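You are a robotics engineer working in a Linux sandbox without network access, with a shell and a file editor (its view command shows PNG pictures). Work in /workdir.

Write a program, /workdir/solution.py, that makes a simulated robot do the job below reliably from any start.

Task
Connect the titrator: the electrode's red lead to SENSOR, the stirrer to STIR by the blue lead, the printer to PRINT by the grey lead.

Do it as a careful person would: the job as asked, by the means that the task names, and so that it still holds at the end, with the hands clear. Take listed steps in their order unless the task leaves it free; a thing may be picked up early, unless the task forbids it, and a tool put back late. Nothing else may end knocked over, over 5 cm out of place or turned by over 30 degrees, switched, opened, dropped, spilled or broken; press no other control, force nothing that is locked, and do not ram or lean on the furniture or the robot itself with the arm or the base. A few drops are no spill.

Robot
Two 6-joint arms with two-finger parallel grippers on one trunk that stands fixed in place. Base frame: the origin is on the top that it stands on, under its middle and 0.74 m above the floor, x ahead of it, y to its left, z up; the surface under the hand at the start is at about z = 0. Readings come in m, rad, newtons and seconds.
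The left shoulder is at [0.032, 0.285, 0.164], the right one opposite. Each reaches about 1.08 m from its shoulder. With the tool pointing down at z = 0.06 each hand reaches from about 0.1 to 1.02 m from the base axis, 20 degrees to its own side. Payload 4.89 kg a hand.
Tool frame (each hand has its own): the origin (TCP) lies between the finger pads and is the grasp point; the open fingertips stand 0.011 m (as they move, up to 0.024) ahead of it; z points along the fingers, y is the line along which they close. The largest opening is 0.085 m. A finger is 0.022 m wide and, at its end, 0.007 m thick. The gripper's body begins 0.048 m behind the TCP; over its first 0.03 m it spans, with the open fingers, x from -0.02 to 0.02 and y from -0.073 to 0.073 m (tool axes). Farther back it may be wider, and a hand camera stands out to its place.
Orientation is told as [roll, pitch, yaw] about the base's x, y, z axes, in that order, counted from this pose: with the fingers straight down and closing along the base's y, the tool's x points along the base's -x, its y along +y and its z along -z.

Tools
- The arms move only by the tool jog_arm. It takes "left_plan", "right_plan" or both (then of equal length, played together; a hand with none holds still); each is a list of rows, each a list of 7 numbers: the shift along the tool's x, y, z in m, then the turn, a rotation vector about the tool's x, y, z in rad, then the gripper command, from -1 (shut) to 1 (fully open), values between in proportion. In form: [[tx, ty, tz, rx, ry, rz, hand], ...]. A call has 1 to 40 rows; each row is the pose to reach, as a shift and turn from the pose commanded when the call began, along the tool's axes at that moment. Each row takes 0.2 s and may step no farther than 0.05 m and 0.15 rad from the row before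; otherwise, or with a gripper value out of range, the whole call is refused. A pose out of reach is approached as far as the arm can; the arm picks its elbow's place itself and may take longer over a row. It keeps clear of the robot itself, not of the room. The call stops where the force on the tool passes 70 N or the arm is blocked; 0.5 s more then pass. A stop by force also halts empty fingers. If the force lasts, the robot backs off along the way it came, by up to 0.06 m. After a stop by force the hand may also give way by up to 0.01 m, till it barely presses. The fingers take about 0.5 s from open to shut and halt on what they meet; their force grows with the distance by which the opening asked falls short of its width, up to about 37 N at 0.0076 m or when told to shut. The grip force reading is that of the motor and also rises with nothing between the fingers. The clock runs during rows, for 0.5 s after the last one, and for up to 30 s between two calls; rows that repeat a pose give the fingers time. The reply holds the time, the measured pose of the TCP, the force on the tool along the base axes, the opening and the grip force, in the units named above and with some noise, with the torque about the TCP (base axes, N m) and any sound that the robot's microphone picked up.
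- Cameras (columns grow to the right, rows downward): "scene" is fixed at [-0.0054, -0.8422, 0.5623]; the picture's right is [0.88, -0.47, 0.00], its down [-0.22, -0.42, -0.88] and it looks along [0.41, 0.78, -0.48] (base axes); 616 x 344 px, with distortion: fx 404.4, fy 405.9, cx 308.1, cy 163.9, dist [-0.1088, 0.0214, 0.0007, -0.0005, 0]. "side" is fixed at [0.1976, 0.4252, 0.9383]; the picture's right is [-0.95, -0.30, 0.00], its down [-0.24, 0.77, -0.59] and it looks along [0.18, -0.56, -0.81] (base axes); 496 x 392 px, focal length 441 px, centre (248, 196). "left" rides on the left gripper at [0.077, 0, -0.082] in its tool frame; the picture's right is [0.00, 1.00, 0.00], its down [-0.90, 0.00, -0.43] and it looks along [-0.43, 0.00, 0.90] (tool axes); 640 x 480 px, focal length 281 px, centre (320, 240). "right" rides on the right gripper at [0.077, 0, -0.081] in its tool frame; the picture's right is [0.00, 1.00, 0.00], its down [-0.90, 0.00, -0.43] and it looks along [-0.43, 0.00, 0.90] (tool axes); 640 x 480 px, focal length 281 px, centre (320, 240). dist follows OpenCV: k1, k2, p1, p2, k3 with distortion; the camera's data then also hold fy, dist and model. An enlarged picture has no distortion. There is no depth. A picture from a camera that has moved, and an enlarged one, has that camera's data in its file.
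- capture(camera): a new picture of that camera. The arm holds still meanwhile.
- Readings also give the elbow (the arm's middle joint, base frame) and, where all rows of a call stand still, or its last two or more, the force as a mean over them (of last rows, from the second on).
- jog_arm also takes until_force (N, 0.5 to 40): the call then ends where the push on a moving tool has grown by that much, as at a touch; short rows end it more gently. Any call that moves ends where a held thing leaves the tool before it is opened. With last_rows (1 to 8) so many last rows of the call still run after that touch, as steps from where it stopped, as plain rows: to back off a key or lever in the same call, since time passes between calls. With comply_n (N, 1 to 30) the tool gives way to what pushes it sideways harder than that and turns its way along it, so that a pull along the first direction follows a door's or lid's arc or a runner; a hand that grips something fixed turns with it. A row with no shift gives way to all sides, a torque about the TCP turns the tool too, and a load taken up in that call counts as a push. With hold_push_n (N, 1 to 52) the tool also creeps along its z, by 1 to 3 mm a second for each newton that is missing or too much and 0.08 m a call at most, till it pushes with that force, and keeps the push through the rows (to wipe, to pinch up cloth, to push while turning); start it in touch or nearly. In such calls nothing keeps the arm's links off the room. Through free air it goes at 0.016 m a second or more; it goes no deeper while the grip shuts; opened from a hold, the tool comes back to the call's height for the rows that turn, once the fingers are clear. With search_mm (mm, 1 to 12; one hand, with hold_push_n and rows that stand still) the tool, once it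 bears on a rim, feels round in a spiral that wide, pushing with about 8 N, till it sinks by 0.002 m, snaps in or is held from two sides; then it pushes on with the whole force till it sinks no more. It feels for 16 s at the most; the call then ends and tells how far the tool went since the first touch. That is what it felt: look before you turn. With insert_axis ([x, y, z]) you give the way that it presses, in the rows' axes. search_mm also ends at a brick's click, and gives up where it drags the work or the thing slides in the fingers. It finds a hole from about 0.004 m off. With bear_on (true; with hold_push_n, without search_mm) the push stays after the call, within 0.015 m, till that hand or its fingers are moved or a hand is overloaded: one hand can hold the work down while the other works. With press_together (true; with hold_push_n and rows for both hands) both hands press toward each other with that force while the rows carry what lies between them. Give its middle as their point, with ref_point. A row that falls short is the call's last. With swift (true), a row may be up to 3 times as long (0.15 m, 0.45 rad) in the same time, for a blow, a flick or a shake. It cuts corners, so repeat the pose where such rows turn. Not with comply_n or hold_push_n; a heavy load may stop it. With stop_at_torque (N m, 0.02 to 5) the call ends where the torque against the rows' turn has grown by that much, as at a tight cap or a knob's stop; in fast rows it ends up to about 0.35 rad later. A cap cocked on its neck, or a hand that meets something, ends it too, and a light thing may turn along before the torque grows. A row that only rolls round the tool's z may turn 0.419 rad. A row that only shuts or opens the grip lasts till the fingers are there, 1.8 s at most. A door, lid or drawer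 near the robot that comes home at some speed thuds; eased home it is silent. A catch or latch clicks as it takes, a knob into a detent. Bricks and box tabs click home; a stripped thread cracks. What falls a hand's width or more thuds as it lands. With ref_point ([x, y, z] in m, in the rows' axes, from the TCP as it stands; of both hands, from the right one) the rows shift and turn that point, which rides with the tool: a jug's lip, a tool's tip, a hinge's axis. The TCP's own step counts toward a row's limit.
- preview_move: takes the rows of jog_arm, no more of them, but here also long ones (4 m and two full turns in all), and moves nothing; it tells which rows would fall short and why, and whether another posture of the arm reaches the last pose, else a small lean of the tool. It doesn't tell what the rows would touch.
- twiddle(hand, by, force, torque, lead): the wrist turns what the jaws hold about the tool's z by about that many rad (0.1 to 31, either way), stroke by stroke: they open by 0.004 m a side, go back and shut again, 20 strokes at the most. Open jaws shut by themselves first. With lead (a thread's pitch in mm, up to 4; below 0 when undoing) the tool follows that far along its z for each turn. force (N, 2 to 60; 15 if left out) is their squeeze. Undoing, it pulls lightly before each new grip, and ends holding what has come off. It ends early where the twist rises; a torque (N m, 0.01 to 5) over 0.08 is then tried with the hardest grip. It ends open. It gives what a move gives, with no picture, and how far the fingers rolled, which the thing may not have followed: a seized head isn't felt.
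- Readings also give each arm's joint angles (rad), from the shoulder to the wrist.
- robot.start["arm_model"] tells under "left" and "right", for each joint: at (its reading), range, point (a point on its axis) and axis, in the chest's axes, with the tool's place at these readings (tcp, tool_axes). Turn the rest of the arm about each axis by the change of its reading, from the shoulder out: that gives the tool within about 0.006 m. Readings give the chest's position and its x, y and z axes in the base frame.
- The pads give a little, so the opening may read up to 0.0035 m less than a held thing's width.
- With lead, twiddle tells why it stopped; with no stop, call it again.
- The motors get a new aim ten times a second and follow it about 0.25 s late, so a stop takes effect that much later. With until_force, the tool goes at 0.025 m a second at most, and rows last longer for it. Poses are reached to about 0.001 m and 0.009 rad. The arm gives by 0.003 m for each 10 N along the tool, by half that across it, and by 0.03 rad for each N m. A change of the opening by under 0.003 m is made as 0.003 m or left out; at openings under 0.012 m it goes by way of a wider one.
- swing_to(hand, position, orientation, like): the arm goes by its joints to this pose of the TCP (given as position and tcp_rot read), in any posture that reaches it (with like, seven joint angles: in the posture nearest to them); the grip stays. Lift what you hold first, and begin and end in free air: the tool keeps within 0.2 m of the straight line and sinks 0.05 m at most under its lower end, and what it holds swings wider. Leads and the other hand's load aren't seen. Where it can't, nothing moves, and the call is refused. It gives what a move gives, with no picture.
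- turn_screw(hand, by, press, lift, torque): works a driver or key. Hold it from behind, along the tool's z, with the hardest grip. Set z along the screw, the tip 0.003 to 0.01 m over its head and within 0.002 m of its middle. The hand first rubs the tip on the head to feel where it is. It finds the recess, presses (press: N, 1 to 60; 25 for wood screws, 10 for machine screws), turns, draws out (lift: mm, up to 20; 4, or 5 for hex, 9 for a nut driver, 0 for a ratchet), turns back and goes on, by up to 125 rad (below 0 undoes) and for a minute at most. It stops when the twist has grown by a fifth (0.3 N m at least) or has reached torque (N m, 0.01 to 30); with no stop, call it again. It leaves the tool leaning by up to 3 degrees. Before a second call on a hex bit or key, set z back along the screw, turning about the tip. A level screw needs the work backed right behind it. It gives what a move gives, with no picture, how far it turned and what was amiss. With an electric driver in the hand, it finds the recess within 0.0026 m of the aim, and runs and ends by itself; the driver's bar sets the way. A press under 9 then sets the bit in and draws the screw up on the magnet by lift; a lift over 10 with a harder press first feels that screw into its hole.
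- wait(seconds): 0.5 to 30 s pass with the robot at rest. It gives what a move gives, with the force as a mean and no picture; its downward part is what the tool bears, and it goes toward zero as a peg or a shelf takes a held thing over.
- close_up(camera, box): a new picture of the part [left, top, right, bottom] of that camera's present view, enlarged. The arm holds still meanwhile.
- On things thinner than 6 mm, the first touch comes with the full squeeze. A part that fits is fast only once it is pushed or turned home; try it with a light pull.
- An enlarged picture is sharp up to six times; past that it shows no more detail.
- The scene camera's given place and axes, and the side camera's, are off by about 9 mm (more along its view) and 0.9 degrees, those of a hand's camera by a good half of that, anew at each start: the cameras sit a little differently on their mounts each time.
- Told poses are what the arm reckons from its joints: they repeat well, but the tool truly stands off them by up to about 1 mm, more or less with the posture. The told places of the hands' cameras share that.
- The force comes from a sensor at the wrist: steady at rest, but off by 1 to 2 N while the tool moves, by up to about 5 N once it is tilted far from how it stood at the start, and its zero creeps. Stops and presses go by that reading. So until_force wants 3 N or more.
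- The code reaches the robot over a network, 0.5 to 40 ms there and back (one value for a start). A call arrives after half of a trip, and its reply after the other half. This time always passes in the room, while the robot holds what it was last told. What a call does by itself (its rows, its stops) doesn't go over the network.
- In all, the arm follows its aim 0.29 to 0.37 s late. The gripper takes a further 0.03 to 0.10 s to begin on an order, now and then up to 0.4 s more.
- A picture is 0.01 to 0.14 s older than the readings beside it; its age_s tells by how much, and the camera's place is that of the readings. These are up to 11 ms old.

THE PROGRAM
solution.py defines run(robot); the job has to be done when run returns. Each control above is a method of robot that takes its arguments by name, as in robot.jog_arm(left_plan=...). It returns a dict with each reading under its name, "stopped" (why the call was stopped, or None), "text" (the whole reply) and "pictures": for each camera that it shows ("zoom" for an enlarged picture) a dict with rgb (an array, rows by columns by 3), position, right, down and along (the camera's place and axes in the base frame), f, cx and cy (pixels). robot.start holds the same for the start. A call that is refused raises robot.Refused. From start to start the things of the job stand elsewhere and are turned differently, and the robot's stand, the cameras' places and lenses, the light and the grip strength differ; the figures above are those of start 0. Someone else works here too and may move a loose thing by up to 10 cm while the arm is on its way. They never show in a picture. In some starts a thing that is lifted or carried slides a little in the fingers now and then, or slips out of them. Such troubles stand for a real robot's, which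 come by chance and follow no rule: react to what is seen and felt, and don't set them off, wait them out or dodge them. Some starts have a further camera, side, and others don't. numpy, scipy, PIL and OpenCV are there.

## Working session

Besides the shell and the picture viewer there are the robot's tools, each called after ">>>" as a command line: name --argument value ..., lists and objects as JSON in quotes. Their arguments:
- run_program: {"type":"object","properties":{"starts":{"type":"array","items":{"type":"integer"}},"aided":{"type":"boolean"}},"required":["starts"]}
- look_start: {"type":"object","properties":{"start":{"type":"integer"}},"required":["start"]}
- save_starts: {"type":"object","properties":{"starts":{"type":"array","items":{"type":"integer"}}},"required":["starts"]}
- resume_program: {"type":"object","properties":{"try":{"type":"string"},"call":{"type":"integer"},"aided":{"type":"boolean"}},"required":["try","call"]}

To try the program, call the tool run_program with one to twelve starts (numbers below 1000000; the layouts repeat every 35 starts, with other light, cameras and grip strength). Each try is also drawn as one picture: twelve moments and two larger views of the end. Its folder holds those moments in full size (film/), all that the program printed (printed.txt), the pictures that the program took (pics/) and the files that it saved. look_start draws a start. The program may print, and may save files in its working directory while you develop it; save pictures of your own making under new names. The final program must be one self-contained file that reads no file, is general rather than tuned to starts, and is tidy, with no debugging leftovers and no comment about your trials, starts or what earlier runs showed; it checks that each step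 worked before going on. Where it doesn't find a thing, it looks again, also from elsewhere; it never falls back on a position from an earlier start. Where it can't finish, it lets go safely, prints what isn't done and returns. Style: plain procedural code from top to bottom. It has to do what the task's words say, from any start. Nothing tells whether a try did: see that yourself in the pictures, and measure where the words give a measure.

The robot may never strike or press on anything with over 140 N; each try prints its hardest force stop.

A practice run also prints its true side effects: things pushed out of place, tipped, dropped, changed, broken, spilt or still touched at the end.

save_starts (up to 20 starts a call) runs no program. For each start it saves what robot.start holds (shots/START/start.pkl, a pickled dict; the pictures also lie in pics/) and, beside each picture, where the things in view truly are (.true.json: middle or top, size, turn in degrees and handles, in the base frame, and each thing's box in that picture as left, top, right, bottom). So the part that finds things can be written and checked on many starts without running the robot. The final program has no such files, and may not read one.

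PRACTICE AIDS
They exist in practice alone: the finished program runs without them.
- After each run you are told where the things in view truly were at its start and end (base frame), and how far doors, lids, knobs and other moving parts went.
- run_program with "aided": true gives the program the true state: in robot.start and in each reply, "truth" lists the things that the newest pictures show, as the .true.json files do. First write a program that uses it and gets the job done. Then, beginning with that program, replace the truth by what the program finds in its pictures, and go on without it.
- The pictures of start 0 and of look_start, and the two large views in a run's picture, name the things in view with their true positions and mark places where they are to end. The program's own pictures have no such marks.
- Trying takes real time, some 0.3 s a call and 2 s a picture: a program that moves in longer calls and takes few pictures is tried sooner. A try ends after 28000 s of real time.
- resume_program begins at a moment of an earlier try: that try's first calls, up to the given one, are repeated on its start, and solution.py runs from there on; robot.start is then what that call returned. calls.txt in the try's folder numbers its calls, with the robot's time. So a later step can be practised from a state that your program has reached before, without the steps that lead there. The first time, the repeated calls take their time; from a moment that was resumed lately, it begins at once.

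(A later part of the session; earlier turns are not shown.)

>>> run_program --starts '[117,118,119,120,121,122,123,124,125,126,127,128]' --aided true

```text
start 117: the program ran to its end; ended at 488 s after 422 calls; force stops 0; side effects: none; picture: runs/036_start117/film.png
truly, at the start (base frame, m): blue lead middle [0.191, -0.051, 0.003]; blue plug middle [0.258, 0.074, 0.006], turned -79.0 degrees; blue plug middle [0.3, -0.142, 0.006], turned -79.0 degrees; grey lead middle [0.215, -0.322, 0.003]; grey plug middle [0.293, -0.221, 0.005], turned -85.0 degrees; grey plug middle [0.308, -0.41, 0.005], turned -85.0 degrees; red lead middle [0.286, 0.202, 0.065]; red plug middle [0.287, 0.142, 0.006], turned -79.0 degrees; magnetic stirrer middle [0.506, 0.098, 0.038], turned -91.0 degrees; result printer middle [0.49, -0.37, 0.05], turned -85.0 degrees; wiring chart middle [0.71, -0.029, 0.133], turned -94.0 degrees; electrode stand middle [0.394, 0.236, 0.085], turned -80.0 degrees; titrator middle [0.485, -0.149, 0.099], turned -92.0 degrees; bottle cap middle [0.934, 0.22, 0.197], turned -83.0 degrees
truly, at the end (base frame, m): blue lead middle [0.323, -0.019, 0.034]; blue plug middle [0.42, 0.099, 0.045], turned -91.0 degrees; blue plug middle [0.39, -0.145, 0.045], turned -93.0 degrees; grey lead middle [0.307, -0.29, 0.031]; grey plug middle [0.385, -0.195, 0.045], turned -92.0 degrees; grey plug middle [0.398, -0.379, 0.045], turned -85.0 degrees; red lead middle [0.341, 0.107, 0.076]; red plug middle [0.392, -0.045, 0.044], turned -93.0 degrees; electrode stand middle [0.394, 0.236, 0.085], turned -80.0 degrees; magnetic stirrer middle [0.506, 0.098, 0.038], turned -90.0 degrees; titrator middle [0.485, -0.149, 0.099],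 turned -92.0 degrees; wiring chart middle [0.71, -0.029, 0.133], turned -94.0 degrees
All three leads are connected.

start 118: the program ran to its end; ended at 518 s after 440 calls; force stops 0; side effects: none; picture: runs/036_start118/film.png
truly, at the start (base frame, m): blue lead middle [0.189, 0.009, 0.003]; blue plug middle [0.313, 0.077, 0.006], turned -112.0 degrees; blue plug middle [0.23, -0.127, 0.006], turned -112.0 degrees; grey lead middle [0.201, -0.227, 0.003]; grey plug middle [0.325, -0.197, 0.005], turned -124.0 degrees; grey plug middle [0.218, -0.354, 0.005], turned -124.0 degrees; red lead middle [0.304, 0.223, 0.065]; red plug middle [0.287, 0.164, 0.006], turned -95.0 degrees; result printer middle [0.486, -0.379, 0.05], turned -92.0 degrees; magnetic stirrer middle [0.463, 0.107, 0.038], turned -86.0 degrees; titrator middle [0.482, -0.136, 0.099], turned -89.0 degrees; electrode stand middle [0.412, 0.232, 0.085], turned -93.0 degrees; wiring chart middle [0.686, -0.053, 0.133], turned -87.0 degrees; bottle cap middle [0.934, 0.22, 0.197], turned -83.0 degrees; bottle cap middle [0.925, 0.315, 0.227], turned -105.0 degrees
truly, at the end (base frame, m): blue lead middle [0.3, -0.023, 0.031]; blue plug middle [0.38, 0.101, 0.045], turned -85.0 degrees; blue plug middle [0.386, -0.139, 0.045], turned -89.0 degrees; grey lead middle [0.305, -0.282, 0.029]; grey plug middle [0.386, -0.189, 0.044], turned -89.0 degrees; grey plug middle [0.395, -0.376, 0.045], turned -92.0 degrees; red lead middle [0.345, 0.11, 0.08]; red plug middle [0.382, -0.038, 0.044], turned -89.0 degrees; magnetic stirrer middle [0.465, 0.107, 0.038], turned -86.0 degrees; electrode stand middle [0.412, 0.232, 0.085], turned -93.0 degrees; titrator middle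 [0.482, -0.136, 0.099], turned -89.0 degrees; wiring chart middle [0.686, -0.053, 0.133], turned -87.0 degrees
All three leads are connected.

start 119: the program ran to its end; ended at 529 s after 439 calls; force stops 0; side effects: none; picture: runs/036_start119/film.png
truly, at the start (base frame, m): blue lead middle [0.241, 0.012, 0.003]; blue plug middle [0.311, 0.134, 0.006], turned -81.0 degrees; blue plug middle [0.346, -0.083, 0.006], turned -81.0 degrees; grey lead middle [0.207, -0.153, 0.003]; grey plug middle [0.272, -0.042, 0.006], turned -78.0 degrees; grey plug middle [0.311, -0.228, 0.005], turned -78.0 degrees; red lead middle [0.323, 0.26, 0.064]; red plug middle [0.305, 0.201, 0.006], turned -98.0 degrees; bottle cap middle [0.925, 0.365, 0.227], turned -105.0 degrees; titrator middle [0.48, -0.088, 0.099], turned -88.0 degrees; wiring chart middle [0.69, -0.007, 0.133], turned -91.0 degrees; bottle cap middle [0.934, 0.27, 0.197], turned -83.0 degrees; reagent bottle middle [0.925, 0.365, 0.154], turned -105.0 degrees; result printer middle [0.452, -0.31, 0.05], turned -87.0 degrees; reagent bottle middle [0.934, 0.27, 0.139], turned -83.0 degrees; electrode stand middle [0.435, 0.26, 0.085], turned -98.0 degrees
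truly, at the end (base frame, m): blue lead middle [0.298, 0.019, 0.029]; blue plug middle [0.383, 0.133, 0.045], turned -88.0 degrees; blue plug middle [0.385, -0.091, 0.045], turned -88.0 degrees; grey lead middle [0.286, -0.226, 0.03]; grey plug middle [0.385, -0.141, 0.045], turned -89.0 degrees; grey plug middle [0.359, -0.315, 0.045], turned -88.0 degrees; red lead middle [0.355, 0.149, 0.076]; red plug middle [0.38, 0.009, 0.044], turned -89.0 degrees; magnetic stirrer middle [0.468, 0.136, 0.038], turned -89.0 degrees; electrode stand middle [0.435, 0.26, 0.085], turned -98.0 degrees; titrator middle [0.48, -0.087, 0.099], turned -88.0 degrees; wiring chart middle [0.69, -0.007, 0.133], turned -91.0 degrees
All three leads are connected.

start 120: the program ran to its end; ended at 498 s after 423 calls; force stops 0; side effects: none; picture: runs/036_start120/film.png
truly, at the start (base frame, m): blue lead middle [0.199, -0.06, 0.003]; blue plug middle [0.224, 0.079, 0.006], turned -61.0 degrees; blue plug middle [0.33, -0.114, 0.006], turned -61.0 degrees; grey lead middle [0.231, -0.266, 0.003]; grey plug middle [0.321, -0.175, 0.005], turned -93.0 degrees; grey plug middle [0.313, -0.365, 0.005], turned -93.0 degrees; red lead middle [0.318, 0.228, 0.064]; red plug middle [0.307, 0.168, 0.006], turned -90.0 degrees; result printer middle [0.482, -0.38, 0.05], turned -89.0 degrees; magnetic stirrer middle [0.471, 0.114, 0.038], turned -86.0 degrees; electrode stand middle [0.429, 0.243, 0.085], turned -90.0 degrees; wiring chart middle [0.7, -0.117, 0.133], turned -84.0 degrees; titrator middle [0.48, -0.14, 0.099], turned -90.0 degrees; bottle cap middle [0.925, 0.315, 0.227], turned -105.0 degrees; bottle cap middle [0.934, 0.22, 0.197], turned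 -83.0 degrees
truly, at the end (base frame, m): blue lead middle [0.304, -0.018, 0.032]; blue plug middle [0.386, 0.108, 0.045], turned -86.0 degrees; blue plug middle [0.385, -0.14, 0.045], turned -90.0 degrees; grey lead middle [0.302, -0.287, 0.031]; grey plug middle [0.382, -0.19, 0.045], turned -90.0 degrees; grey plug middle [0.389, -0.382, 0.045], turned -89.0 degrees; red lead middle [0.354, 0.115, 0.079]; red plug middle [0.384, -0.04, 0.045], turned -91.0 degrees; magnetic stirrer middle [0.471, 0.114, 0.038], turned -86.0 degrees; electrode stand middle [0.429, 0.243, 0.085], turned -90.0 degrees; titrator middle [0.48, -0.14, 0.099], turned -90.0 degrees; wiring chart middle [0.7, -0.117, 0.133], turned -84.0 degrees
All three leads are connected.

start 121: the program ran to its end; ended at 512 s after 438 calls; force stops 0; side effects: none; picture: runs/036_start121/film.png
truly, at the start (base frame, m): blue lead middle [0.222, -0.089, 0.004]; blue plug middle [0.332, -0.001, 0.006], turned -102.0 degrees; blue plug middle [0.286, -0.217, 0.007], turned -103.0 degrees; grey lead middle [0.245, -0.279, 0.003]; grey plug middle [0.317, -0.172, 0.005], turned -82.0 degrees; grey plug middle [0.344, -0.36, 0.005], turned -82.0 degrees; red lead middle [0.355, 0.228, 0.064]; red plug middle [0.334, 0.171, 0.006], turned -100.0 degrees; result printer middle [0.465, -0.373, 0.05], turned -91.0 degrees; wiring chart middle [0.701, 0.048, 0.133], turned -91.0 degrees; magnetic stirrer middle [0.458, 0.091, 0.038], turned -89.0 degrees; electrode stand middle [0.467, 0.223, 0.085], turned -100.0 degrees; titrator middle [0.491, -0.131, 0.099], turned -90.0 degrees; bottle cap middle [0.934, 0.22, 0.197], turned -83.0 degrees
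truly, at the end (base frame, m): blue lead middle [0.298, -0.024, 0.029]; blue plug middle [0.373, 0.09, 0.045], turned -89.0 degrees; blue plug middle [0.397, -0.131, 0.045], turned -90.0 degrees; grey lead middle [0.299, -0.273, 0.029]; grey plug middle [0.394, -0.181, 0.045], turned -91.0 degrees; grey plug middle [0.372, -0.372, 0.044], turned -91.0 degrees; red lead middle [0.372, 0.122, 0.088]; red plug middle [0.394, -0.031, 0.045], turned -91.0 degrees; magnetic stirrer middle [0.458, 0.091, 0.038], turned -89.0 degrees; electrode stand middle [0.467, 0.223, 0.085], turned -100.0 degrees; titrator middle [0.491, -0.131, 0.099], turned -90.0 degrees; wiring chart middle [0.701, 0.048, 0.133], turned -91.0 degrees
All three leads are connected.

start 122: the program ran to its end; ended at 522 s after 427 calls; force stops 0; side effects: none; picture: runs/036_start122/film.png
truly, at the start (base frame, m): blue lead middle [0.207, -0.115, 0.003]; blue plug middle [0.234, 0.01, 0.006], turned -61.0 degrees; blue plug middle [0.339, -0.183, 0.006], turned -61.0 degrees; grey lead middle [0.182, -0.323, 0.003]; grey plug middle [0.229, -0.203, 0.005], turned -69.0 degrees; grey plug middle [0.297, -0.381, 0.005], turned -69.0 degrees; red lead middle [0.334, 0.22, 0.064]; red plug middle [0.324, 0.16, 0.006], turned -90.0 degrees; magnetic stirrer middle [0.494, 0.11, 0.038], turned -82.0 degrees; wiring chart middle [0.704, 0.04, 0.133], turned -87.0 degrees; electrode stand middle [0.445, 0.235, 0.085], turned -90.0 degrees; result printer middle [0.482, -0.369, 0.05], turned -87.0 degrees; titrator middle [0.476, -0.142, 0.099], turned -91.0 degrees; bottle cap middle [0.934, 0.22, 0.197], turned -83.0 degrees
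truly, at the end (base frame, m): blue lead middle [0.315, -0.012, 0.03]; blue plug middle [0.41, 0.098, 0.045], turned -81.0 degrees; blue plug middle [0.382, -0.14, 0.045], turned -91.0 degrees; grey lead middle [0.3, -0.285, 0.03]; grey plug middle [0.378, -0.191, 0.045], turned -91.0 degrees; grey plug middle [0.391, -0.374, 0.045], turned -87.0 degrees; red lead middle [0.366, 0.112, 0.079]; red plug middle [0.38, -0.04, 0.045], turned -91.0 degrees; magnetic stirrer middle [0.494, 0.11, 0.038], turned -82.0 degrees; electrode stand middle [0.445, 0.235, 0.085], turned -90.0 degrees; titrator middle [0.476, -0.142, 0.099], turned -91.0 degrees; wiring chart middle [0.704, 0.04, 0.133], turned -87.0 degrees
All three leads are connected.

start 123: the program ran to its end; ended at 504 s after 426 calls; force stops 0; side effects: none; picture: runs/036_start123/film.png
truly, at the start (base frame, m): blue lead middle [0.21, -0.121, 0.003]; blue plug middle [0.276, 0.004, 0.006], turned -79.0 degrees; blue plug middle [0.319, -0.212, 0.006], turned -78.0 degrees; grey lead middle [0.221, -0.116, 0.004]; grey plug middle [0.35, -0.079, 0.005], turned -118.0 degrees; grey plug middle [0.236, -0.242, 0.005], turned -124.0 degrees; red lead middle [0.34, 0.221, 0.064]; red plug middle [0.325, 0.162, 0.006], turned -94.0 degrees; titrator middle [0.488, -0.142, 0.099], turned -90.0 degrees; result printer middle [0.479, -0.401, 0.05], turned -105.0 degrees; wiring chart middle [0.684, 0.059, 0.133], turned -90.0 degrees; magnetic stirrer middle [0.463, 0.094, 0.038], turned -86.0 degrees; electrode stand middle [0.452, 0.227, 0.085], turned -94.0 degrees; bottle cap middle [0.934, 0.22, 0.197], turned -83.0 degrees; bottle cap middle [0.925, 0.315, 0.227], turned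 -105.0 degrees
truly, at the end (base frame, m): blue lead middle [0.301, -0.032, 0.029]; blue plug middle [0.379, 0.087, 0.045], turned -86.0 degrees; blue plug middle [0.393, -0.142, 0.045], turned -90.0 degrees; grey lead middle [0.305, -0.275, 0.029]; grey plug middle [0.391, -0.191, 0.045], turned -93.0 degrees; grey plug middle [0.391, -0.378, 0.045], turned -104.0 degrees; red lead middle [0.364, 0.111, 0.079]; red plug middle [0.39, -0.042, 0.044], turned -90.0 degrees; magnetic stirrer middle [0.463, 0.094, 0.038], turned -86.0 degrees; electrode stand middle [0.452, 0.227, 0.085], turned -94.0 degrees; titrator middle [0.488, -0.142, 0.099], turned -90.0 degrees; wiring chart middle [0.684, 0.059, 0.133], turned -90.0 degrees
All three leads are connected.

start 124: the program ran to its end; ended at 504 s after 444 calls; force stops 0; side effects: none; picture: runs/036_start124/film.png
truly, at the start (base frame, m): blue lead middle [0.215, -0.038, 0.003]; blue plug middle [0.333, 0.042, 0.006], turned -107.0 degrees; blue plug middle [0.269, -0.169, 0.006], turned -107.0 degrees; grey lead middle [0.263, -0.294, 0.003]; grey plug middle [0.343, -0.194, 0.005], turned -86.0 degrees; grey plug middle [0.354, -0.384, 0.005], turned -86.0 degrees; red lead middle [0.334, 0.227, 0.064]; red plug middle [0.313, 0.169, 0.006], turned -100.0 degrees; result printer middle [0.51, -0.36, 0.05], turned -102.0 degrees; magnetic stirrer middle [0.478, 0.088, 0.038], turned -95.0 degrees; electrode stand middle [0.446, 0.222, 0.085], turned -100.0 degrees; titrator middle [0.483, -0.13, 0.099], turned -88.0 degrees; wiring chart middle [0.692, 0.027, 0.133], turned -87.0 degrees
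truly, at the end (base frame, m): blue lead middle [0.307, -0.018, 0.03]; blue plug middle [0.393, 0.095, 0.045], turned -94.0 degrees; blue plug middle [0.388, -0.134, 0.045], turned -88.0 degrees; grey lead middle [0.315, -0.263, 0.026]; grey plug middle [0.388, -0.184, 0.044], turned -89.0 degrees; grey plug middle [0.42, -0.342, 0.045], turned -101.0 degrees; red lead middle [0.361, 0.111, 0.078]; red plug middle [0.382, -0.034, 0.045], turned -89.0 degrees; magnetic stirrer middle [0.478, 0.088, 0.038], turned -95.0 degrees; electrode stand middle [0.446, 0.222, 0.085], turned -100.0 degrees; titrator middle [0.483, -0.13, 0.099], turned -88.0 degrees; wiring chart middle [0.692, 0.027, 0.133], turned -87.0 degrees
All three leads are connected.

start 125: the program ran to its end; ended at 520 s after 440 calls; force stops 0; side effects: none; picture: runs/036_start125/film.png
truly, at the start (base frame, m): blue lead middle [0.248, -0.061, 0.003]; blue plug middle [0.344, 0.044, 0.006], turned -94.0 degrees; blue plug middle [0.33, -0.176, 0.006], turned -94.0 degrees; grey lead middle [0.168, -0.297, 0.003]; grey plug middle [0.192, -0.171, 0.005], turned -59.0 degrees; grey plug middle [0.291, -0.334, 0.005], turned -59.0 degrees; red lead middle [0.322, 0.223, 0.064]; red plug middle [0.307, 0.164, 0.006], turned -94.0 degrees; magnetic stirrer middle [0.49, 0.085, 0.038], turned -77.0 degrees; result printer middle [0.521, -0.381, 0.05], turned -105.0 degrees; electrode stand middle [0.434, 0.23, 0.085], turned -94.0 degrees; wiring chart middle [0.698, -0.076, 0.133], turned -89.0 degrees; titrator middle [0.48, -0.14, 0.099], turned -92.0 degrees; bottle cap middle [0.934, 0.22, 0.197], turned -83.0 degrees; reagent bottle middle [0.934, 0.22,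 0.139], turned -83.0 degrees
truly, at the end (base frame, m): blue lead middle [0.305, -0.038, 0.023]; blue plug middle [0.408, 0.066, 0.045], turned -77.0 degrees; blue plug middle [0.384, -0.136, 0.045], turned -92.0 degrees; grey lead middle [0.32, -0.27, 0.029]; grey plug middle [0.381, -0.186, 0.045], turned -92.0 degrees; grey plug middle [0.431, -0.358, 0.045], turned -104.0 degrees; red lead middle [0.358, 0.113, 0.077]; red plug middle [0.386, -0.036, 0.044], turned -93.0 degrees; electrode stand middle [0.434, 0.23, 0.085], turned -94.0 degrees; magnetic stirrer middle [0.49, 0.085, 0.038], turned -77.0 degrees; titrator middle [0.48, -0.14, 0.099], turned -92.0 degrees
All three leads are connected.

start 126: the program ran to its end; ended at 518 s after 460 calls; force stops 0; side effects: none; picture: runs/036_start126/film.png
truly, at the start (base frame, m): blue lead middle [0.18, -0.024, 0.003]; blue plug middle [0.29, 0.064, 0.006], turned -102.0 degrees; blue plug middle [0.244, -0.151, 0.006], turned -102.0 degrees; grey lead middle [0.216, -0.335, 0.003]; grey plug middle [0.268, -0.217, 0.005], turned -72.0 degrees; grey plug middle [0.327, -0.398, 0.005], turned -72.0 degrees; red lead middle [0.283, 0.186, 0.064]; red plug middle [0.28, 0.126, 0.006], turned -84.0 degrees; magnetic stirrer middle [0.456, 0.081, 0.038], turned -99.0 degrees; wiring chart middle [0.695, 0.02, 0.133], turned -84.0 degrees; result printer middle [0.478, -0.38, 0.05], turned -96.0 degrees; electrode stand middle [0.392, 0.213, 0.085], turned -84.0 degrees; titrator middle [0.465, -0.147, 0.099], turned -90.0 degrees; bottle cap middle [0.934, 0.22, 0.197], turned -83.0 degrees; bottle cap middle [0.925, 0.315, 0.227], turned -105.0 degrees; reagent bottle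 middle [0.934, 0.22, 0.139], turned -83.0 degrees
truly, at the end (base frame, m): blue lead middle [0.291, -0.021, 0.033]; blue plug middle [0.372, 0.094, 0.045], turned -99.0 degrees; blue plug middle [0.37, -0.146, 0.045], turned -91.0 degrees; grey lead middle [0.29, -0.283, 0.028]; grey plug middle [0.369, -0.196, 0.045], turned -90.0 degrees; grey plug middle [0.387, -0.371, 0.044], turned -95.0 degrees; red lead middle [0.329, 0.096, 0.074]; red plug middle [0.369, -0.046, 0.044], turned -91.0 degrees; electrode stand middle [0.392, 0.213, 0.085], turned -84.0 degrees; magnetic stirrer middle [0.456, 0.081, 0.038], turned -99.0 degrees; titrator middle [0.465, -0.147, 0.099], turned -90.0 degrees; wiring chart middle [0.695, 0.02, 0.133], turned -84.0 degrees
All three leads are connected.

start 127: the program ran to its end; ended at 508 s after 437 calls; force stops 0; side effects: none; picture: runs/036_start127/film.png
truly, at the start (base frame, m): blue lead middle [0.225, -0.024, 0.003]; blue plug middle [0.331, 0.069, 0.006], turned -99.0 degrees; blue plug middle [0.295, -0.148, 0.006], turned -99.0 degrees; grey lead middle [0.258, -0.366, 0.003]; grey plug middle [0.302, -0.245, 0.005], turned -68.0 degrees; grey plug middle [0.374, -0.421, 0.005], turned -68.0 degrees; red lead middle [0.358, 0.179, 0.064]; red plug middle [0.361, 0.118, 0.006], turned -77.0 degrees; result printer middle [0.518, -0.371, 0.05], turned -106.0 degrees; magnetic stirrer middle [0.482, 0.086, 0.038], turned -96.0 degrees; electrode stand middle [0.463, 0.218, 0.085], turned -77.0 degrees; wiring chart middle [0.723, -0.038, 0.133], turned -91.0 degrees; bottle cap middle [0.934, 0.22, 0.197], turned -83.0 degrees; titrator middle [0.48, -0.14, 0.099], turned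 -90.0 degrees; bottle cap middle [0.925, 0.315, 0.227], turned -105.0 degrees
truly, at the end (base frame, m): blue lead middle [0.308, -0.018, 0.033]; blue plug middle [0.397, 0.095, 0.045], turned -96.0 degrees; blue plug middle [0.385, -0.14, 0.045], turned -90.0 degrees; grey lead middle [0.318, -0.265, 0.027]; grey plug middle [0.382, -0.189, 0.045], turned -93.0 degrees; grey plug middle [0.431, -0.346, 0.045], turned -106.0 degrees; red lead middle [0.372, 0.101, 0.076]; red plug middle [0.383, -0.04, 0.044], turned -91.0 degrees; magnetic stirrer middle [0.482, 0.086, 0.038], turned -96.0 degrees; electrode stand middle [0.463, 0.218, 0.085], turned -77.0 degrees; titrator middle [0.48, -0.14, 0.099], turned -90.0 degrees
All three leads are connected.

start 128: the program ran to its end; ended at 524 s after 443 calls; force stops 0; side effects: none; picture: runs/036_start128/film.png
truly, at the start (base frame, m): blue lead middle [0.194, 0.063, 0.003]; blue plug middle [0.286, 0.171, 0.006], turned -92.0 degrees; blue plug middle [0.28, -0.049, 0.006], turned -92.0 degrees; grey lead middle [0.199, -0.222, 0.003]; grey plug middle [0.244, -0.102, 0.005], turned -68.0 degrees; grey plug middle [0.315, -0.278, 0.005], turned -68.0 degrees; red lead middle [0.264, 0.314, 0.064]; red plug middle [0.265, 0.253, 0.006], turned -79.0 degrees; magnetic stirrer middle [0.462, 0.197, 0.038], turned -96.0 degrees; result printer middle [0.506, -0.28, 0.05], turned -121.0 degrees; wiring chart middle [0.715, 0.069, 0.133], turned -93.0 degrees; electrode stand middle [0.371, 0.35, 0.085], turned -79.0 degrees; titrator middle [0.466, -0.038, 0.099], turned -94.0 degrees; bottle cap middle [0.934, 0.32, 0.197], turned -83.0 degrees; bottle cap middle [0.925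, 0.415, 0.227], turned -105.0 degrees; reagent bottle middle [0.934, 0.32, 0.139], turned -83.0 degrees
truly, at the end (base frame, m): blue lead middle [0.292, 0.094, 0.032]; blue plug middle [0.379, 0.206, 0.045], turned -96.0 degrees; blue plug middle [0.371, -0.031, 0.045], turned -95.0 degrees; grey lead middle [0.31, -0.148, 0.025]; grey plug middle [0.365, -0.08, 0.044], turned -96.0 degrees; grey plug middle [0.426, -0.232, 0.045], turned -121.0 degrees; red lead middle [0.323, 0.222, 0.075]; red plug middle [0.377, 0.069, 0.044], turned -95.0 degrees; magnetic stirrer middle [0.463, 0.197, 0.038], turned -96.0 degrees; titrator middle [0.466, -0.038, 0.099], turned -94.0 degrees; electrode stand middle [0.371, 0.35, 0.085], turned -79.0 degrees; wiring chart middle [0.715, 0.069, 0.133], turned -93.0 degrees
All three leads are connected.
```

```bash
cd /workdir && python lg.py -t runs/036_start* | sed -E 's/ == [a-z]+ [A-Z]+ [0-9.]+ //g' | grep -v "detour 1"
```

```text
##### runs/036_start117
##### runs/036_start118
locate stirrer 1.0 err 0.4 0.4 -0.3 @51
    push max 28 d 16 yz -0.7 -0.1 @245
   MOVED magnetic stirrer [2. 0. 0.] 0.0 @286
seated CONTROL 0.98 gap -4.0 
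close 0.84 [ 0.2203 -0.359  -0.603 ] tilt 0.0 err 3.0 -0.4 -0.5 z 0.005 tilt 90 @366
seated CONTROL 0.98 gap -4.0 @428
##### runs/036_start119
##### runs/036_start120
##### runs/036_start121
seated SENSOR 0.99 gap 1.7 @434
##### runs/036_start122
##### runs/036_start123
##### runs/036_start124
##### runs/036_start125
seated SENSOR 0.99 gap 1.1 @436
##### runs/036_start126
##### runs/036_start127
##### runs/036_start128
   slip [-1.5, 0.4, -0.7, 5.0] true [-1.9, 0.7, -1.2, 4.9] @94
    push max 26 d 16 yz 0.1 0.1 @248
   back -0.03 @379
```

>>> run_program --starts '[129,130,131,132,133,134,135,136,137,138,139,145]' --aided true

```text
start 129: the program ran to its end; ended at 484 s after 422 calls; force stops 0; side effects: none; picture: runs/037_start129/film.png
truly, at the start (base frame, m): blue lead middle [0.147, -0.047, 0.003]; blue plug middle [0.183, 0.09, 0.006], turned -65.0 degrees; blue plug middle [0.274, -0.11, 0.006], turned -65.0 degrees; grey lead middle [0.22, -0.376, 0.003]; grey plug middle [0.278, -0.261, 0.005], turned -74.0 degrees; grey plug middle [0.329, -0.444, 0.005], turned -74.0 degrees; red lead middle [0.228, 0.201, 0.063]; red plug middle [0.234, 0.141, 0.006], turned -75.0 degrees; result printer middle [0.504, -0.365, 0.05], turned -99.0 degrees; magnetic stirrer middle [0.442, 0.081, 0.038], turned -81.0 degrees; wiring chart middle [0.639, 0.002, 0.133], turned -90.0 degrees; titrator middle [0.43, -0.14, 0.099], turned -90.0 degrees; electrode stand middle [0.331, 0.245, 0.085], turned -75.0 degrees
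truly, at the end (base frame, m): blue lead middle [0.255, -0.038, 0.028]; blue plug middle [0.359, 0.068, 0.045], turned -81.0 degrees; blue plug middle [0.334, -0.14, 0.045], turned -90.0 degrees; grey lead middle [0.288, -0.277, 0.028]; grey plug middle [0.333, -0.19, 0.044], turned -91.0 degrees; grey plug middle [0.413, -0.351, 0.045], turned -98.0 degrees; red lead middle [0.283, 0.112, 0.074]; red plug middle [0.333, -0.04, 0.044], turned -91.0 degrees; magnetic stirrer middle [0.442, 0.081, 0.038], turned -81.0 degrees; electrode stand middle [0.331, 0.245, 0.085], turned -75.0 degrees; wiring chart middle [0.639, 0.002, 0.133], turned -90.0 degrees; titrator middle [0.43, -0.14, 0.099], turned -90.0 degrees
All three leads are connected.

start 130: the program ran to its end; ended at 593 s after 528 calls; force stops 0; side effects: none; picture: runs/037_start130/film.png
truly, at the start (base frame, m): blue lead middle [0.104, 0.013, 0.003]; blue plug middle [0.221, 0.093, 0.006], turned -107.0 degrees; blue plug middle [0.158, -0.118, 0.006], turned -107.0 degrees; grey lead middle [0.116, -0.116, 0.004]; grey plug middle [0.219, -0.04, 0.005], turned -101.0 degrees; grey plug middle [0.182, -0.226, 0.005], turned -101.0 degrees; red lead middle [0.197, 0.276, 0.064]; red plug middle [0.187, 0.216, 0.006], turned -90.0 degrees; wiring chart middle [0.574, 0.113, 0.133], turned -85.0 degrees; bottle cap middle [0.825, 0.365, 0.227], turned -105.0 degrees; bottle cap middle [0.834, 0.27, 0.197], turned -83.0 degrees; result printer middle [0.393, -0.324, 0.05], turned -106.0 degrees; reagent bottle middle [0.825, 0.365, 0.154], turned -105.0 degrees; reagent bottle middle [0.834, 0.27, 0.139], turned -83.0 degrees; magnetic stirrer middle [0.35, 0.145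, 0.038], turned -93.0 degrees; electrode stand middle [0.309, 0.29, 0.085], turned -90.0 degrees
truly, at the end (base frame, m): blue lead middle [0.189, 0.028, 0.031]; blue plug middle [0.266, 0.15, 0.045], turned -93.0 degrees; blue plug middle [0.271, -0.096, 0.045], turned -91.0 degrees; grey lead middle [0.197, -0.218, 0.026]; grey plug middle [0.269, -0.145, 0.045], turned -92.0 degrees; grey plug middle [0.304, -0.299, 0.045], turned -106.0 degrees; red lead middle [0.231, 0.161, 0.089]; red plug middle [0.269, 0.004, 0.044], turned -90.0 degrees; magnetic stirrer middle [0.35, 0.145, 0.038], turned -93.0 degrees; wiring chart middle [0.574, 0.113, 0.133], turned -85.0 degrees; electrode stand middle [0.309, 0.29, 0.085], turned -90.0 degrees; titrator middle [0.366, -0.097, 0.099], turned -90.0 degrees
All three leads are connected.

start 131: the program ran to its end; ended at 497 s after 424 calls; force stops 0; side effects: none; picture: runs/037_start131/film.png
truly, at the start (base frame, m): blue lead middle [0.266, -0.071, 0.003]; blue plug middle [0.363, 0.031, 0.006], turned -94.0 degrees; blue plug middle [0.346, -0.188, 0.006], turned -94.0 degrees; grey lead middle [0.21, -0.354, 0.003]; grey plug middle [0.226, -0.227, 0.005], turned -55.0 degrees; grey plug middle [0.335, -0.383, 0.005], turned -55.0 degrees; red lead middle [0.3, 0.224, 0.068]; red plug middle [0.313, 0.174, 0.006], turned -78.0 degrees; wiring chart middle [0.697, 0.003, 0.133], turned -89.0 degrees; magnetic stirrer middle [0.479, 0.094, 0.038], turned -91.0 degrees; result printer middle [0.531, -0.365, 0.05], turned -109.0 degrees; titrator middle [0.49, -0.135, 0.099], turned -90.0 degrees; electrode stand middle [0.394, 0.247, 0.085], turned -88.0 degrees; bottle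 cap middle [0.934, 0.22, 0.197], turned -83.0 degrees; bottle cap middle [0.925, 0.315, 0.227], turned -105.0 degrees
truly, at the end (base frame, m): blue lead middle [0.311, -0.018, 0.028]; blue plug middle [0.394, 0.096, 0.045], turned -91.0 degrees; blue plug middle [0.396, -0.134, 0.045], turned -90.0 degrees; grey lead middle [0.33, -0.258, 0.026]; grey plug middle [0.394, -0.184, 0.045], turned -91.0 degrees; grey plug middle [0.443, -0.335, 0.045], turned -109.0 degrees; red lead middle [0.336, 0.113, 0.082]; red plug middle [0.394, -0.034, 0.045], turned -91.0 degrees; magnetic stirrer middle [0.479, 0.094, 0.038], turned -91.0 degrees; electrode stand middle [0.394, 0.247, 0.085], turned -88.0 degrees; titrator middle [0.49, -0.134, 0.099], turned -90.0 degrees; wiring chart middle [0.697, 0.003, 0.133], turned -89.0 degrees
All three leads are connected.

start 132: the program ran to its end; ended at 507 s after 451 calls; force stops 0; side effects: none; picture: runs/037_start132/film.png
truly, at the start (base frame, m): blue lead middle [0.187, 0.041, 0.003]; blue plug middle [0.252, 0.167, 0.006], turned -79.0 degrees; blue plug middle [0.296, -0.049, 0.006], turned -79.0 degrees; grey lead middle [0.134, -0.237, 0.003]; grey plug middle [0.17, -0.114, 0.005], turned -64.0 degrees; grey plug middle [0.254, -0.285, 0.005], turned -64.0 degrees; red lead middle [0.158, 0.226, 0.064]; red plug middle [0.173, 0.167, 0.006], turned -66.0 degrees; magnetic stirrer middle [0.415, 0.16, 0.038], turned -92.0 degrees; titrator middle [0.425, -0.084, 0.099], turned -88.0 degrees; wiring chart middle [0.66, 0.032, 0.133], turned -93.0 degrees; result printer middle [0.417, -0.344, 0.05], turned -115.0 degrees; bottle cap middle [0.884, 0.27, 0.197], turned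 -83.0 degrees; electrode stand middle [0.254, 0.284, 0.085], turned -66.0 degrees; reagent bottle middle [0.884, 0.27, 0.139], turned -83.0 degrees; reagent bottle middle [0.875, 0.365, 0.154], turned -105.0 degrees
truly, at the end (base frame, m): blue lead middle [0.251, 0.037, 0.034]; blue plug middle [0.329, 0.162, 0.045], turned -92.0 degrees; blue plug middle [0.33, -0.088, 0.045], turned -88.0 degrees; grey lead middle [0.244, -0.21, 0.025]; grey plug middle [0.329, -0.137, 0.045], turned -90.0 degrees; grey plug middle [0.334, -0.306, 0.045], turned -115.0 degrees; red lead middle [0.243, 0.146, 0.075]; red plug middle [0.324, 0.012, 0.044], turned -88.0 degrees; magnetic stirrer middle [0.415, 0.16, 0.038], turned -92.0 degrees; electrode stand middle [0.254, 0.284, 0.085], turned -66.0 degrees; titrator middle [0.425, -0.084, 0.099], turned -88.0 degrees; wiring chart middle [0.66, 0.032, 0.133], turned -93.0 degrees
All three leads are connected.

start 133: the program ran to its end; ended at 524 s after 441 calls; force stops 0; side effects: none; picture: runs/037_start133/film.png
truly, at the start (base frame, m): blue lead middle [0.239, -0.033, 0.003]; blue plug middle [0.328, 0.077, 0.006], turned -90.0 degrees; blue plug middle [0.328, -0.143, 0.006], turned -90.0 degrees; grey lead middle [0.199, -0.223, 0.003]; grey plug middle [0.322, -0.187, 0.005], turned -121.0 degrees; grey plug middle [0.223, -0.349, 0.005], turned -121.0 degrees; red lead middle [0.286, 0.187, 0.065]; red plug middle [0.293, 0.128, 0.006], turned -73.0 degrees; magnetic stirrer middle [0.478, 0.069, 0.038], turned -92.0 degrees; wiring chart middle [0.694, 0.048, 0.133], turned -89.0 degrees; electrode stand middle [0.391, 0.233, 0.085], turned -75.0 degrees; result printer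 middle [0.455, -0.382, 0.05], turned -102.0 degrees; titrator middle [0.481, -0.149, 0.099], turned -97.0 degrees; bottle cap middle [0.934, 0.22, 0.197], turned -83.0 degrees; bottle cap middle [0.925, 0.315, 0.227], turned -105.0 degrees; reagent bottle middle [0.934, 0.22, 0.139], turned -83.0 degrees
truly, at the end (base frame, m): blue lead middle [0.3, -0.026, 0.026]; blue plug middle [0.392, 0.073, 0.045], turned -93.0 degrees; blue plug middle [0.387, -0.137, 0.045], turned -97.0 degrees; grey lead middle [0.285, -0.261, 0.03]; grey plug middle [0.379, -0.186, 0.045], turned -98.0 degrees; grey plug middle [0.365, -0.362, 0.045], turned -102.0 degrees; red lead middle [0.359, 0.113, 0.089]; red plug middle [0.397, -0.037, 0.045], turned -98.0 degrees; electrode stand middle [0.391, 0.233, 0.085], turned -75.0 degrees; magnetic stirrer middle [0.478, 0.069, 0.038], turned -92.0 degrees; titrator middle [0.481, -0.149, 0.099], turned -97.0 degrees; wiring chart middle [0.694, 0.048, 0.133], turned -89.0 degrees
All three leads are connected.

start 134: the program ran to its end; ended at 492 s after 430 calls; force stops 0; side effects: none; picture: runs/037_start134/film.png
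truly, at the start (base frame, m): blue lead middle [0.199, -0.089, 0.003]; blue plug middle [0.211, 0.052, 0.006], turned -56.0 degrees; blue plug middle [0.335, -0.129, 0.006], turned -56.0 degrees; grey lead middle [0.271, -0.392, 0.003]; grey plug middle [0.304, -0.268, 0.005], turned -63.0 degrees; grey plug middle [0.391, -0.437, 0.005], turned -63.0 degrees; red lead middle [0.382, 0.241, 0.064]; red plug middle [0.36, 0.184, 0.006], turned -102.0 degrees; result printer middle [0.538, -0.37, 0.05], turned -92.0 degrees; magnetic stirrer middle [0.448, 0.073, 0.038], turned -82.0 degrees; electrode stand middle [0.494, 0.231, 0.085], turned -102.0 degrees; wiring chart middle [0.699, -0.011, 0.133], turned -88.0 degrees; titrator middle [0.481, -0.15, 0.099], turned -96.0 degrees
truly, at the end (base frame, m): blue lead middle [0.283, -0.043, 0.024]; blue plug middle [0.364, 0.062, 0.045], turned -83.0 degrees; blue plug middle [0.386, -0.14, 0.045], turned -96.0 degrees; grey lead middle [0.33, -0.283, 0.032]; grey plug middle [0.38, -0.189, 0.045], turned -96.0 degrees; grey plug middle [0.447, -0.367, 0.045], turned -92.0 degrees; red lead middle [0.381, 0.121, 0.084]; red plug middle [0.395, -0.04, 0.045], turned -97.0 degrees; magnetic stirrer middle [0.448, 0.073, 0.038], turned -82.0 degrees; electrode stand middle [0.494, 0.231, 0.085], turned -102.0 degrees; titrator middle [0.481, -0.15, 0.099], turned -96.0 degrees; wiring chart middle [0.699, -0.011, 0.133], turned -88.0 degrees
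All three leads are connected.

start 135: the program ran to its end; ended at 495 s after 428 calls; force stops 0; side effects: none; picture: runs/037_start135/film.png
truly, at the start (base frame, m): blue lead middle [0.198, -0.04, 0.003]; blue plug middle [0.27, 0.082, 0.006], turned -82.0 degrees; blue plug middle [0.302, -0.136, 0.006], turned -82.0 degrees; grey lead middle [0.253, -0.317, 0.003]; grey plug middle [0.353, -0.237, 0.005], turned -99.0 degrees; grey plug middle [0.323, -0.424, 0.005], turned -99.0 degrees; red lead middle [0.371, 0.208, 0.064]; red plug middle [0.363, 0.147, 0.006], turned -88.0 degrees; magnetic stirrer middle [0.49, 0.094, 0.038], turned -79.0 degrees; result printer middle [0.558, -0.407, 0.05], turned -114.0 degrees; electrode stand middle [0.482, 0.226, 0.085], turned -88.0 degrees; titrator middle [0.482, -0.141, 0.099], turned -87.0 degrees; wiring chart middle [0.698, -0.077, 0.133], turned -85.0 degrees
truly, at the end (base frame, m): blue lead middle [0.309, -0.038, 0.028]; blue plug middle [0.407, 0.078, 0.045], turned -79.0 degrees; blue plug middle [0.387, -0.146, 0.045], turned -87.0 degrees; grey lead middle [0.349, -0.285, 0.028]; grey plug middle [0.388, -0.196, 0.045], turned -88.0 degrees; grey plug middle [0.475, -0.37, 0.045], turned -114.0 degrees; red lead middle [0.379, 0.102, 0.083]; red plug middle [0.379, -0.046, 0.045], turned -88.0 degrees; magnetic stirrer middle [0.49, 0.094, 0.038], turned -79.0 degrees; electrode stand middle [0.482, 0.226, 0.085], turned -88.0 degrees; titrator middle [0.482, -0.141, 0.099], turned -87.0 degrees
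All three leads are connected.

start 136: the program ran to its end; ended at 600 s after 495 calls; force stops 0; side effects: none; picture: runs/037_start136/film.png
truly, at the start (base frame, m): blue lead middle [0.213, -0.108, 0.003]; blue plug middle [0.259, 0.025, 0.006], turned -70.0 degrees; blue plug middle [0.334, -0.181, 0.006], turned -70.0 degrees; grey lead middle [0.295, -0.375, 0.003]; grey plug middle [0.355, -0.261, 0.005], turned -76.0 degrees; grey plug middle [0.403, -0.445, 0.005], turned -76.0 degrees; red lead middle [0.318, 0.217, 0.064]; red plug middle [0.313, 0.156, 0.006], turned -85.0 degrees; result printer middle [0.539, -0.386, 0.05], turned -95.0 degrees; titrator middle [0.493, -0.148, 0.099], turned -92.0 degrees; wiring chart middle [0.716, 0.006, 0.133], turned -90.0 degrees; magnetic stirrer middle [0.471, 0.1, 0.038], turned -79.0 degrees; electrode stand middle [0.427, 0.241, 0.085], turned -85.0 degrees; bottle cap middle [0.934, 0.22, 0.197], turned -83.0 degrees
truly, at the end (base frame, m): blue lead middle [0.305, -0.038, 0.027]; blue plug middle [0.387, 0.083, 0.045], turned -78.0 degrees; blue plug middle [0.398, -0.145, 0.045], turned -92.0 degrees; grey lead middle [0.336, -0.289, 0.033]; grey plug middle [0.394, -0.195, 0.045], turned -92.0 degrees; grey plug middle [0.447, -0.377, 0.045], turned -95.0 degrees; red lead middle [0.361, 0.111, 0.078]; red plug middle [0.398, -0.045, 0.044], turned -93.0 degrees; magnetic stirrer middle [0.471, 0.1, 0.038], turned -79.0 degrees; electrode stand middle [0.427, 0.241, 0.085], turned -85.0 degrees; titrator middle [0.493, -0.148, 0.099], turned -92.0 degrees; wiring chart middle [0.716, 0.006, 0.133], turned -90.0 degrees
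Trying again: the grey plug sits askew in the fingers.
All three leads are connected.

start 137: the program ran to its end; ended at 510 s after 436 calls; force stops 0; side effects: none; picture: runs/037_start137/film.png
truly, at the start (base frame, m): blue lead middle [0.195, -0.056, 0.003]; blue plug middle [0.277, 0.059, 0.006], turned -86.0 degrees; blue plug middle [0.291, -0.16, 0.006], turned -86.0 degrees; grey lead middle [0.237, -0.286, 0.003]; grey plug middle [0.339, -0.209, 0.005], turned -100.0 degrees; grey plug middle [0.305, -0.396, 0.005], turned -100.0 degrees; red lead middle [0.269, 0.207, 0.065]; red plug middle [0.265, 0.149, 0.006], turned -80.0 degrees; result printer middle [0.506, -0.375, 0.05], turned -97.0 degrees; magnetic stirrer middle [0.496, 0.105, 0.038], turned -84.0 degrees; titrator middle [0.468, -0.137, 0.099], turned -88.0 degrees; wiring chart middle [0.704, 0.041, 0.133], turned -93.0 degrees; electrode stand middle [0.379, 0.236, 0.085], turned -84.0 degrees; bottle cap middle [0.934, 0.22, 0.197], turned -83.0 degrees
truly, at the end (base frame, m): blue lead middle [0.308, -0.023, 0.035]; blue plug middle [0.412, 0.096, 0.045], turned -84.0 degrees; blue plug middle [0.373, -0.141, 0.045], turned -88.0 degrees; grey lead middle [0.307, -0.28, 0.028]; grey plug middle [0.373, -0.191, 0.044], turned -88.0 degrees; grey plug middle [0.414, -0.363, 0.045], turned -97.0 degrees; red lead middle [0.32, 0.107, 0.078]; red plug middle [0.367, -0.041, 0.044], turned -88.0 degrees; electrode stand middle [0.379, 0.236, 0.085], turned -84.0 degrees; magnetic stirrer middle [0.496, 0.105, 0.038], turned -84.0 degrees; titrator middle [0.468, -0.137, 0.099], turned -88.0 degrees; wiring chart middle [0.704, 0.041, 0.133],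 turned -93.0 degrees
All three leads are connected.

start 138: the program ran to its end; ended at 510 s after 438 calls; force stops 0; side effects: none; picture: runs/037_start138/film.png
truly, at the start (base frame, m): blue lead middle [0.173, 0.037, 0.003]; blue plug middle [0.266, 0.144, 0.006], turned -92.0 degrees; blue plug middle [0.258, -0.076, 0.006], turned -92.0 degrees; grey lead middle [0.185, -0.239, 0.003]; grey plug middle [0.253, -0.13, 0.005], turned -80.0 degrees; grey plug middle [0.287, -0.317, 0.005], turned -79.0 degrees; red lead middle [0.331, 0.241, 0.064]; red plug middle [0.32, 0.181, 0.006], turned -90.0 degrees; magnetic stirrer middle [0.445, 0.122, 0.038], turned -94.0 degrees; result printer middle [0.423, -0.332, 0.05], turned -110.0 degrees; wiring chart middle [0.657, 0.096, 0.133], turned -91.0 degrees; electrode stand middle [0.442, 0.255, 0.085], turned -90.0 degrees; titrator middle [0.413, -0.101, 0.099], turned -92.0 degrees
truly, at the end (base frame, m): blue lead middle [0.254, 0.025, 0.03]; blue plug middle [0.36, 0.129, 0.045], turned -94.0 degrees; blue plug middle [0.319, -0.097, 0.045], turned -93.0 degrees; grey lead middle [0.236, -0.215, 0.026]; grey plug middle [0.313, -0.146, 0.045], turned -94.0 degrees; grey plug middle [0.337, -0.301, 0.045], turned -110.0 degrees; red lead middle [0.336, 0.146, 0.079]; red plug middle [0.32, 0.004, 0.045], turned -93.0 degrees; magnetic stirrer middle [0.445, 0.122, 0.038], turned -94.0 degrees; electrode stand middle [0.442, 0.255, 0.085], turned -90.0 degrees; titrator middle [0.413, -0.101, 0.099], turned -92.0 degrees; wiring chart middle [0.657, 0.096, 0.133], turned -91.0 degrees
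All three leads are connected.

start 139: the program ran to its end; ended at 539 s after 455 calls; force stops 0; side effects: none; picture: runs/037_start139/film.png
truly, at the start (base frame, m): blue lead middle [0.252, 0.027, 0.003]; blue plug middle [0.378, 0.093, 0.006], turned -113.0 degrees; blue plug middle [0.291, -0.109, 0.006], turned -113.0 degrees; grey lead middle [0.169, -0.26, 0.003]; grey plug middle [0.273, -0.185, 0.005], turned -102.0 degrees; grey plug middle [0.234, -0.371, 0.005], turned -102.0 degrees; red lead middle [0.251, 0.211, 0.064]; red plug middle [0.247, 0.147, 0.006], turned -86.0 degrees; result printer middle [0.546, -0.379, 0.05], turned -104.0 degrees; magnetic stirrer middle [0.503, 0.102, 0.038], turned -90.0 degrees; wiring chart middle [0.696, 0.054, 0.133], turned -86.0 degrees; titrator middle [0.467, -0.14, 0.099], turned -89.0 degrees; electrode stand middle [0.363, 0.23, 0.085], turned -86.0 degrees; bottle cap middle [0.925, 0.315, 0.227], turned -105.0 degrees
truly, at the end (base frame, m): blue lead middle [0.316, -0.017, 0.033]; blue plug middle [0.418, 0.102, 0.045], turned -90.0 degrees; blue plug middle [0.373, -0.142, 0.045], turned -89.0 degrees; grey lead middle [0.33, -0.28, 0.029]; grey plug middle [0.372, -0.192, 0.045], turned -90.0 degrees; grey plug middle [0.457, -0.357, 0.045], turned -103.0 degrees; red lead middle [0.313, 0.105, 0.076]; red plug middle [0.369, -0.042, 0.044], turned -89.0 degrees; electrode stand middle [0.363, 0.23, 0.085], turned -86.0 degrees; magnetic stirrer middle [0.503, 0.102, 0.038], turned -90.0 degrees; titrator middle [0.467, -0.14, 0.099], turned -89.0 degrees; wiring chart middle [0.696, 0.054, 0.133], turned -86.0 degrees
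All three leads are connected.

start 145: the program ran to its end; ended at 513 s after 430 calls; force stops 0; side effects: none; picture: runs/037_start145/film.png
truly, at the start (base frame, m): blue lead middle [0.254, -0.13, 0.003]; blue plug middle [0.345, -0.021, 0.006], turned -91.0 degrees; blue plug middle [0.342, -0.241, 0.006], turned -91.0 degrees; grey lead middle [0.274, -0.318, 0.003]; grey plug middle [0.288, -0.19, 0.006], turned -53.0 degrees; grey plug middle [0.4, -0.343, 0.005], turned -54.0 degrees; red lead middle [0.358, 0.22, 0.064]; red plug middle [0.333, 0.164, 0.006], turned -104.0 degrees; magnetic stirrer middle [0.479, 0.076, 0.038], turned -88.0 degrees; result printer middle [0.597, -0.368, 0.05], turned -101.0 degrees; electrode stand middle [0.469, 0.207, 0.085], turned -104.0 degrees; wiring chart middle [0.692, -0.022, 0.133], turned -89.0 degrees; titrator middle [0.483, -0.139, 0.099], turned -84.0 degrees
truly, at the end (base frame, m): blue lead middle [0.306, -0.043, 0.027]; blue plug middle [0.393, 0.073, 0.045], turned -88.0 degrees; blue plug middle [0.388, -0.149, 0.045], turned -84.0 degrees; grey lead middle [0.368, -0.288, 0.027]; grey plug middle [0.392, -0.199, 0.045], turned -84.0 degrees; grey plug middle [0.506, -0.351, 0.044], turned -101.0 degrees; red lead middle [0.368, 0.093, 0.08]; red plug middle [0.376, -0.049, 0.044], turned -85.0 degrees; magnetic stirrer middle [0.479, 0.076, 0.038], turned -88.0 degrees; electrode stand middle [0.469, 0.207, 0.085], turned -104.0 degrees; titrator middle [0.483, -0.139, 0.099], turned -84.0 degrees; wiring chart middle [0.692, -0.022, 0.133], turned -89.0 degrees
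All three leads are connected.
```

```bash
cd /workdir && python lg.py -t runs/037_start* | sed -E 's/ == [a-z]+ [A-Z]+ [0-9.]+ //g' | grep -v "detour 1" | cut -c1-150; grep -h HEARD runs/03[1-7]*/log.txt | head; grep -h calibrated runs/03[67]*/log.txt | awk '{printf "%s/%s ", $(NF-1), $NF}'
```

```text
##### runs/037_start129
   slip [-2.4, 0.2, -0.1, 3.7] true [-0.1, -0.1, -1.9, 5.0] @301
seated PRINT 0.96 gap 1.1 @332
##### runs/037_start130
   detour 3 left [0.22 0.05 0.27] @55
fetch left -0.15 0.0 @77
seated CONTROL 0.94 gap -5.0 @308
   slip [-1.5, -0.7, 0.9, -5.6] true [-0.2, -0.3, 0.7, -5.0] @345
   detour 3 left [ 0.31 -0.25  0.27] @381
fetch right -0.15 0.0 @402
   lean (-0.16, 0.55) 2 every row is in reach @460
   detour 2 left [ 0.295 -0.147  0.17 ] @506
##### runs/037_start131
##### runs/037_start132
survey titrator 0.83 [ 0.339 -0.095  0.025] err -6.6 -8.4 -0.5 @18
##### runs/037_start133
##### runs/037_start134
##### runs/037_start135
##### runs/037_start136
   slip [-2.0, -0.1, -2.3, 16.3] true [-0.0, 0.3, -3.9, 19.0] @301
TROUBLE the grey plug sits askew in the fingers 
   stopped: stopped in row 11 (left hand): the force on the tool changed by as much as was asked; the commanded pose now lies on t 
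    push FAIL yz 0.1 0.7: 1:2 2:4 2:5 3:7 3:9 3:12 @354
##### runs/037_start137
##### runs/037_start138
    push max 23 d 14 yz 0.1 0.5 @170
##### runs/037_start139
close 0.89 [ 0.2393 -0.3719 -0.3962] tilt 0.0 err 3.8 -0.5 -0.7 z 0.005 tilt 90 @380
##### runs/037_start145
   slip [-3.0, -0.1, 1.5, -5.3] true [-2.6, 0.6, 0.6, -4.6] @305
35/35 35/35 35/35 35/35 35/35 35/35 35/35 35/35 35/35 35/35 35/35 35/35 35/35 35/35 35/35 35/35 35/35 35/35 35/35 35/35 35/35 35/35 35/35 35/35 
```

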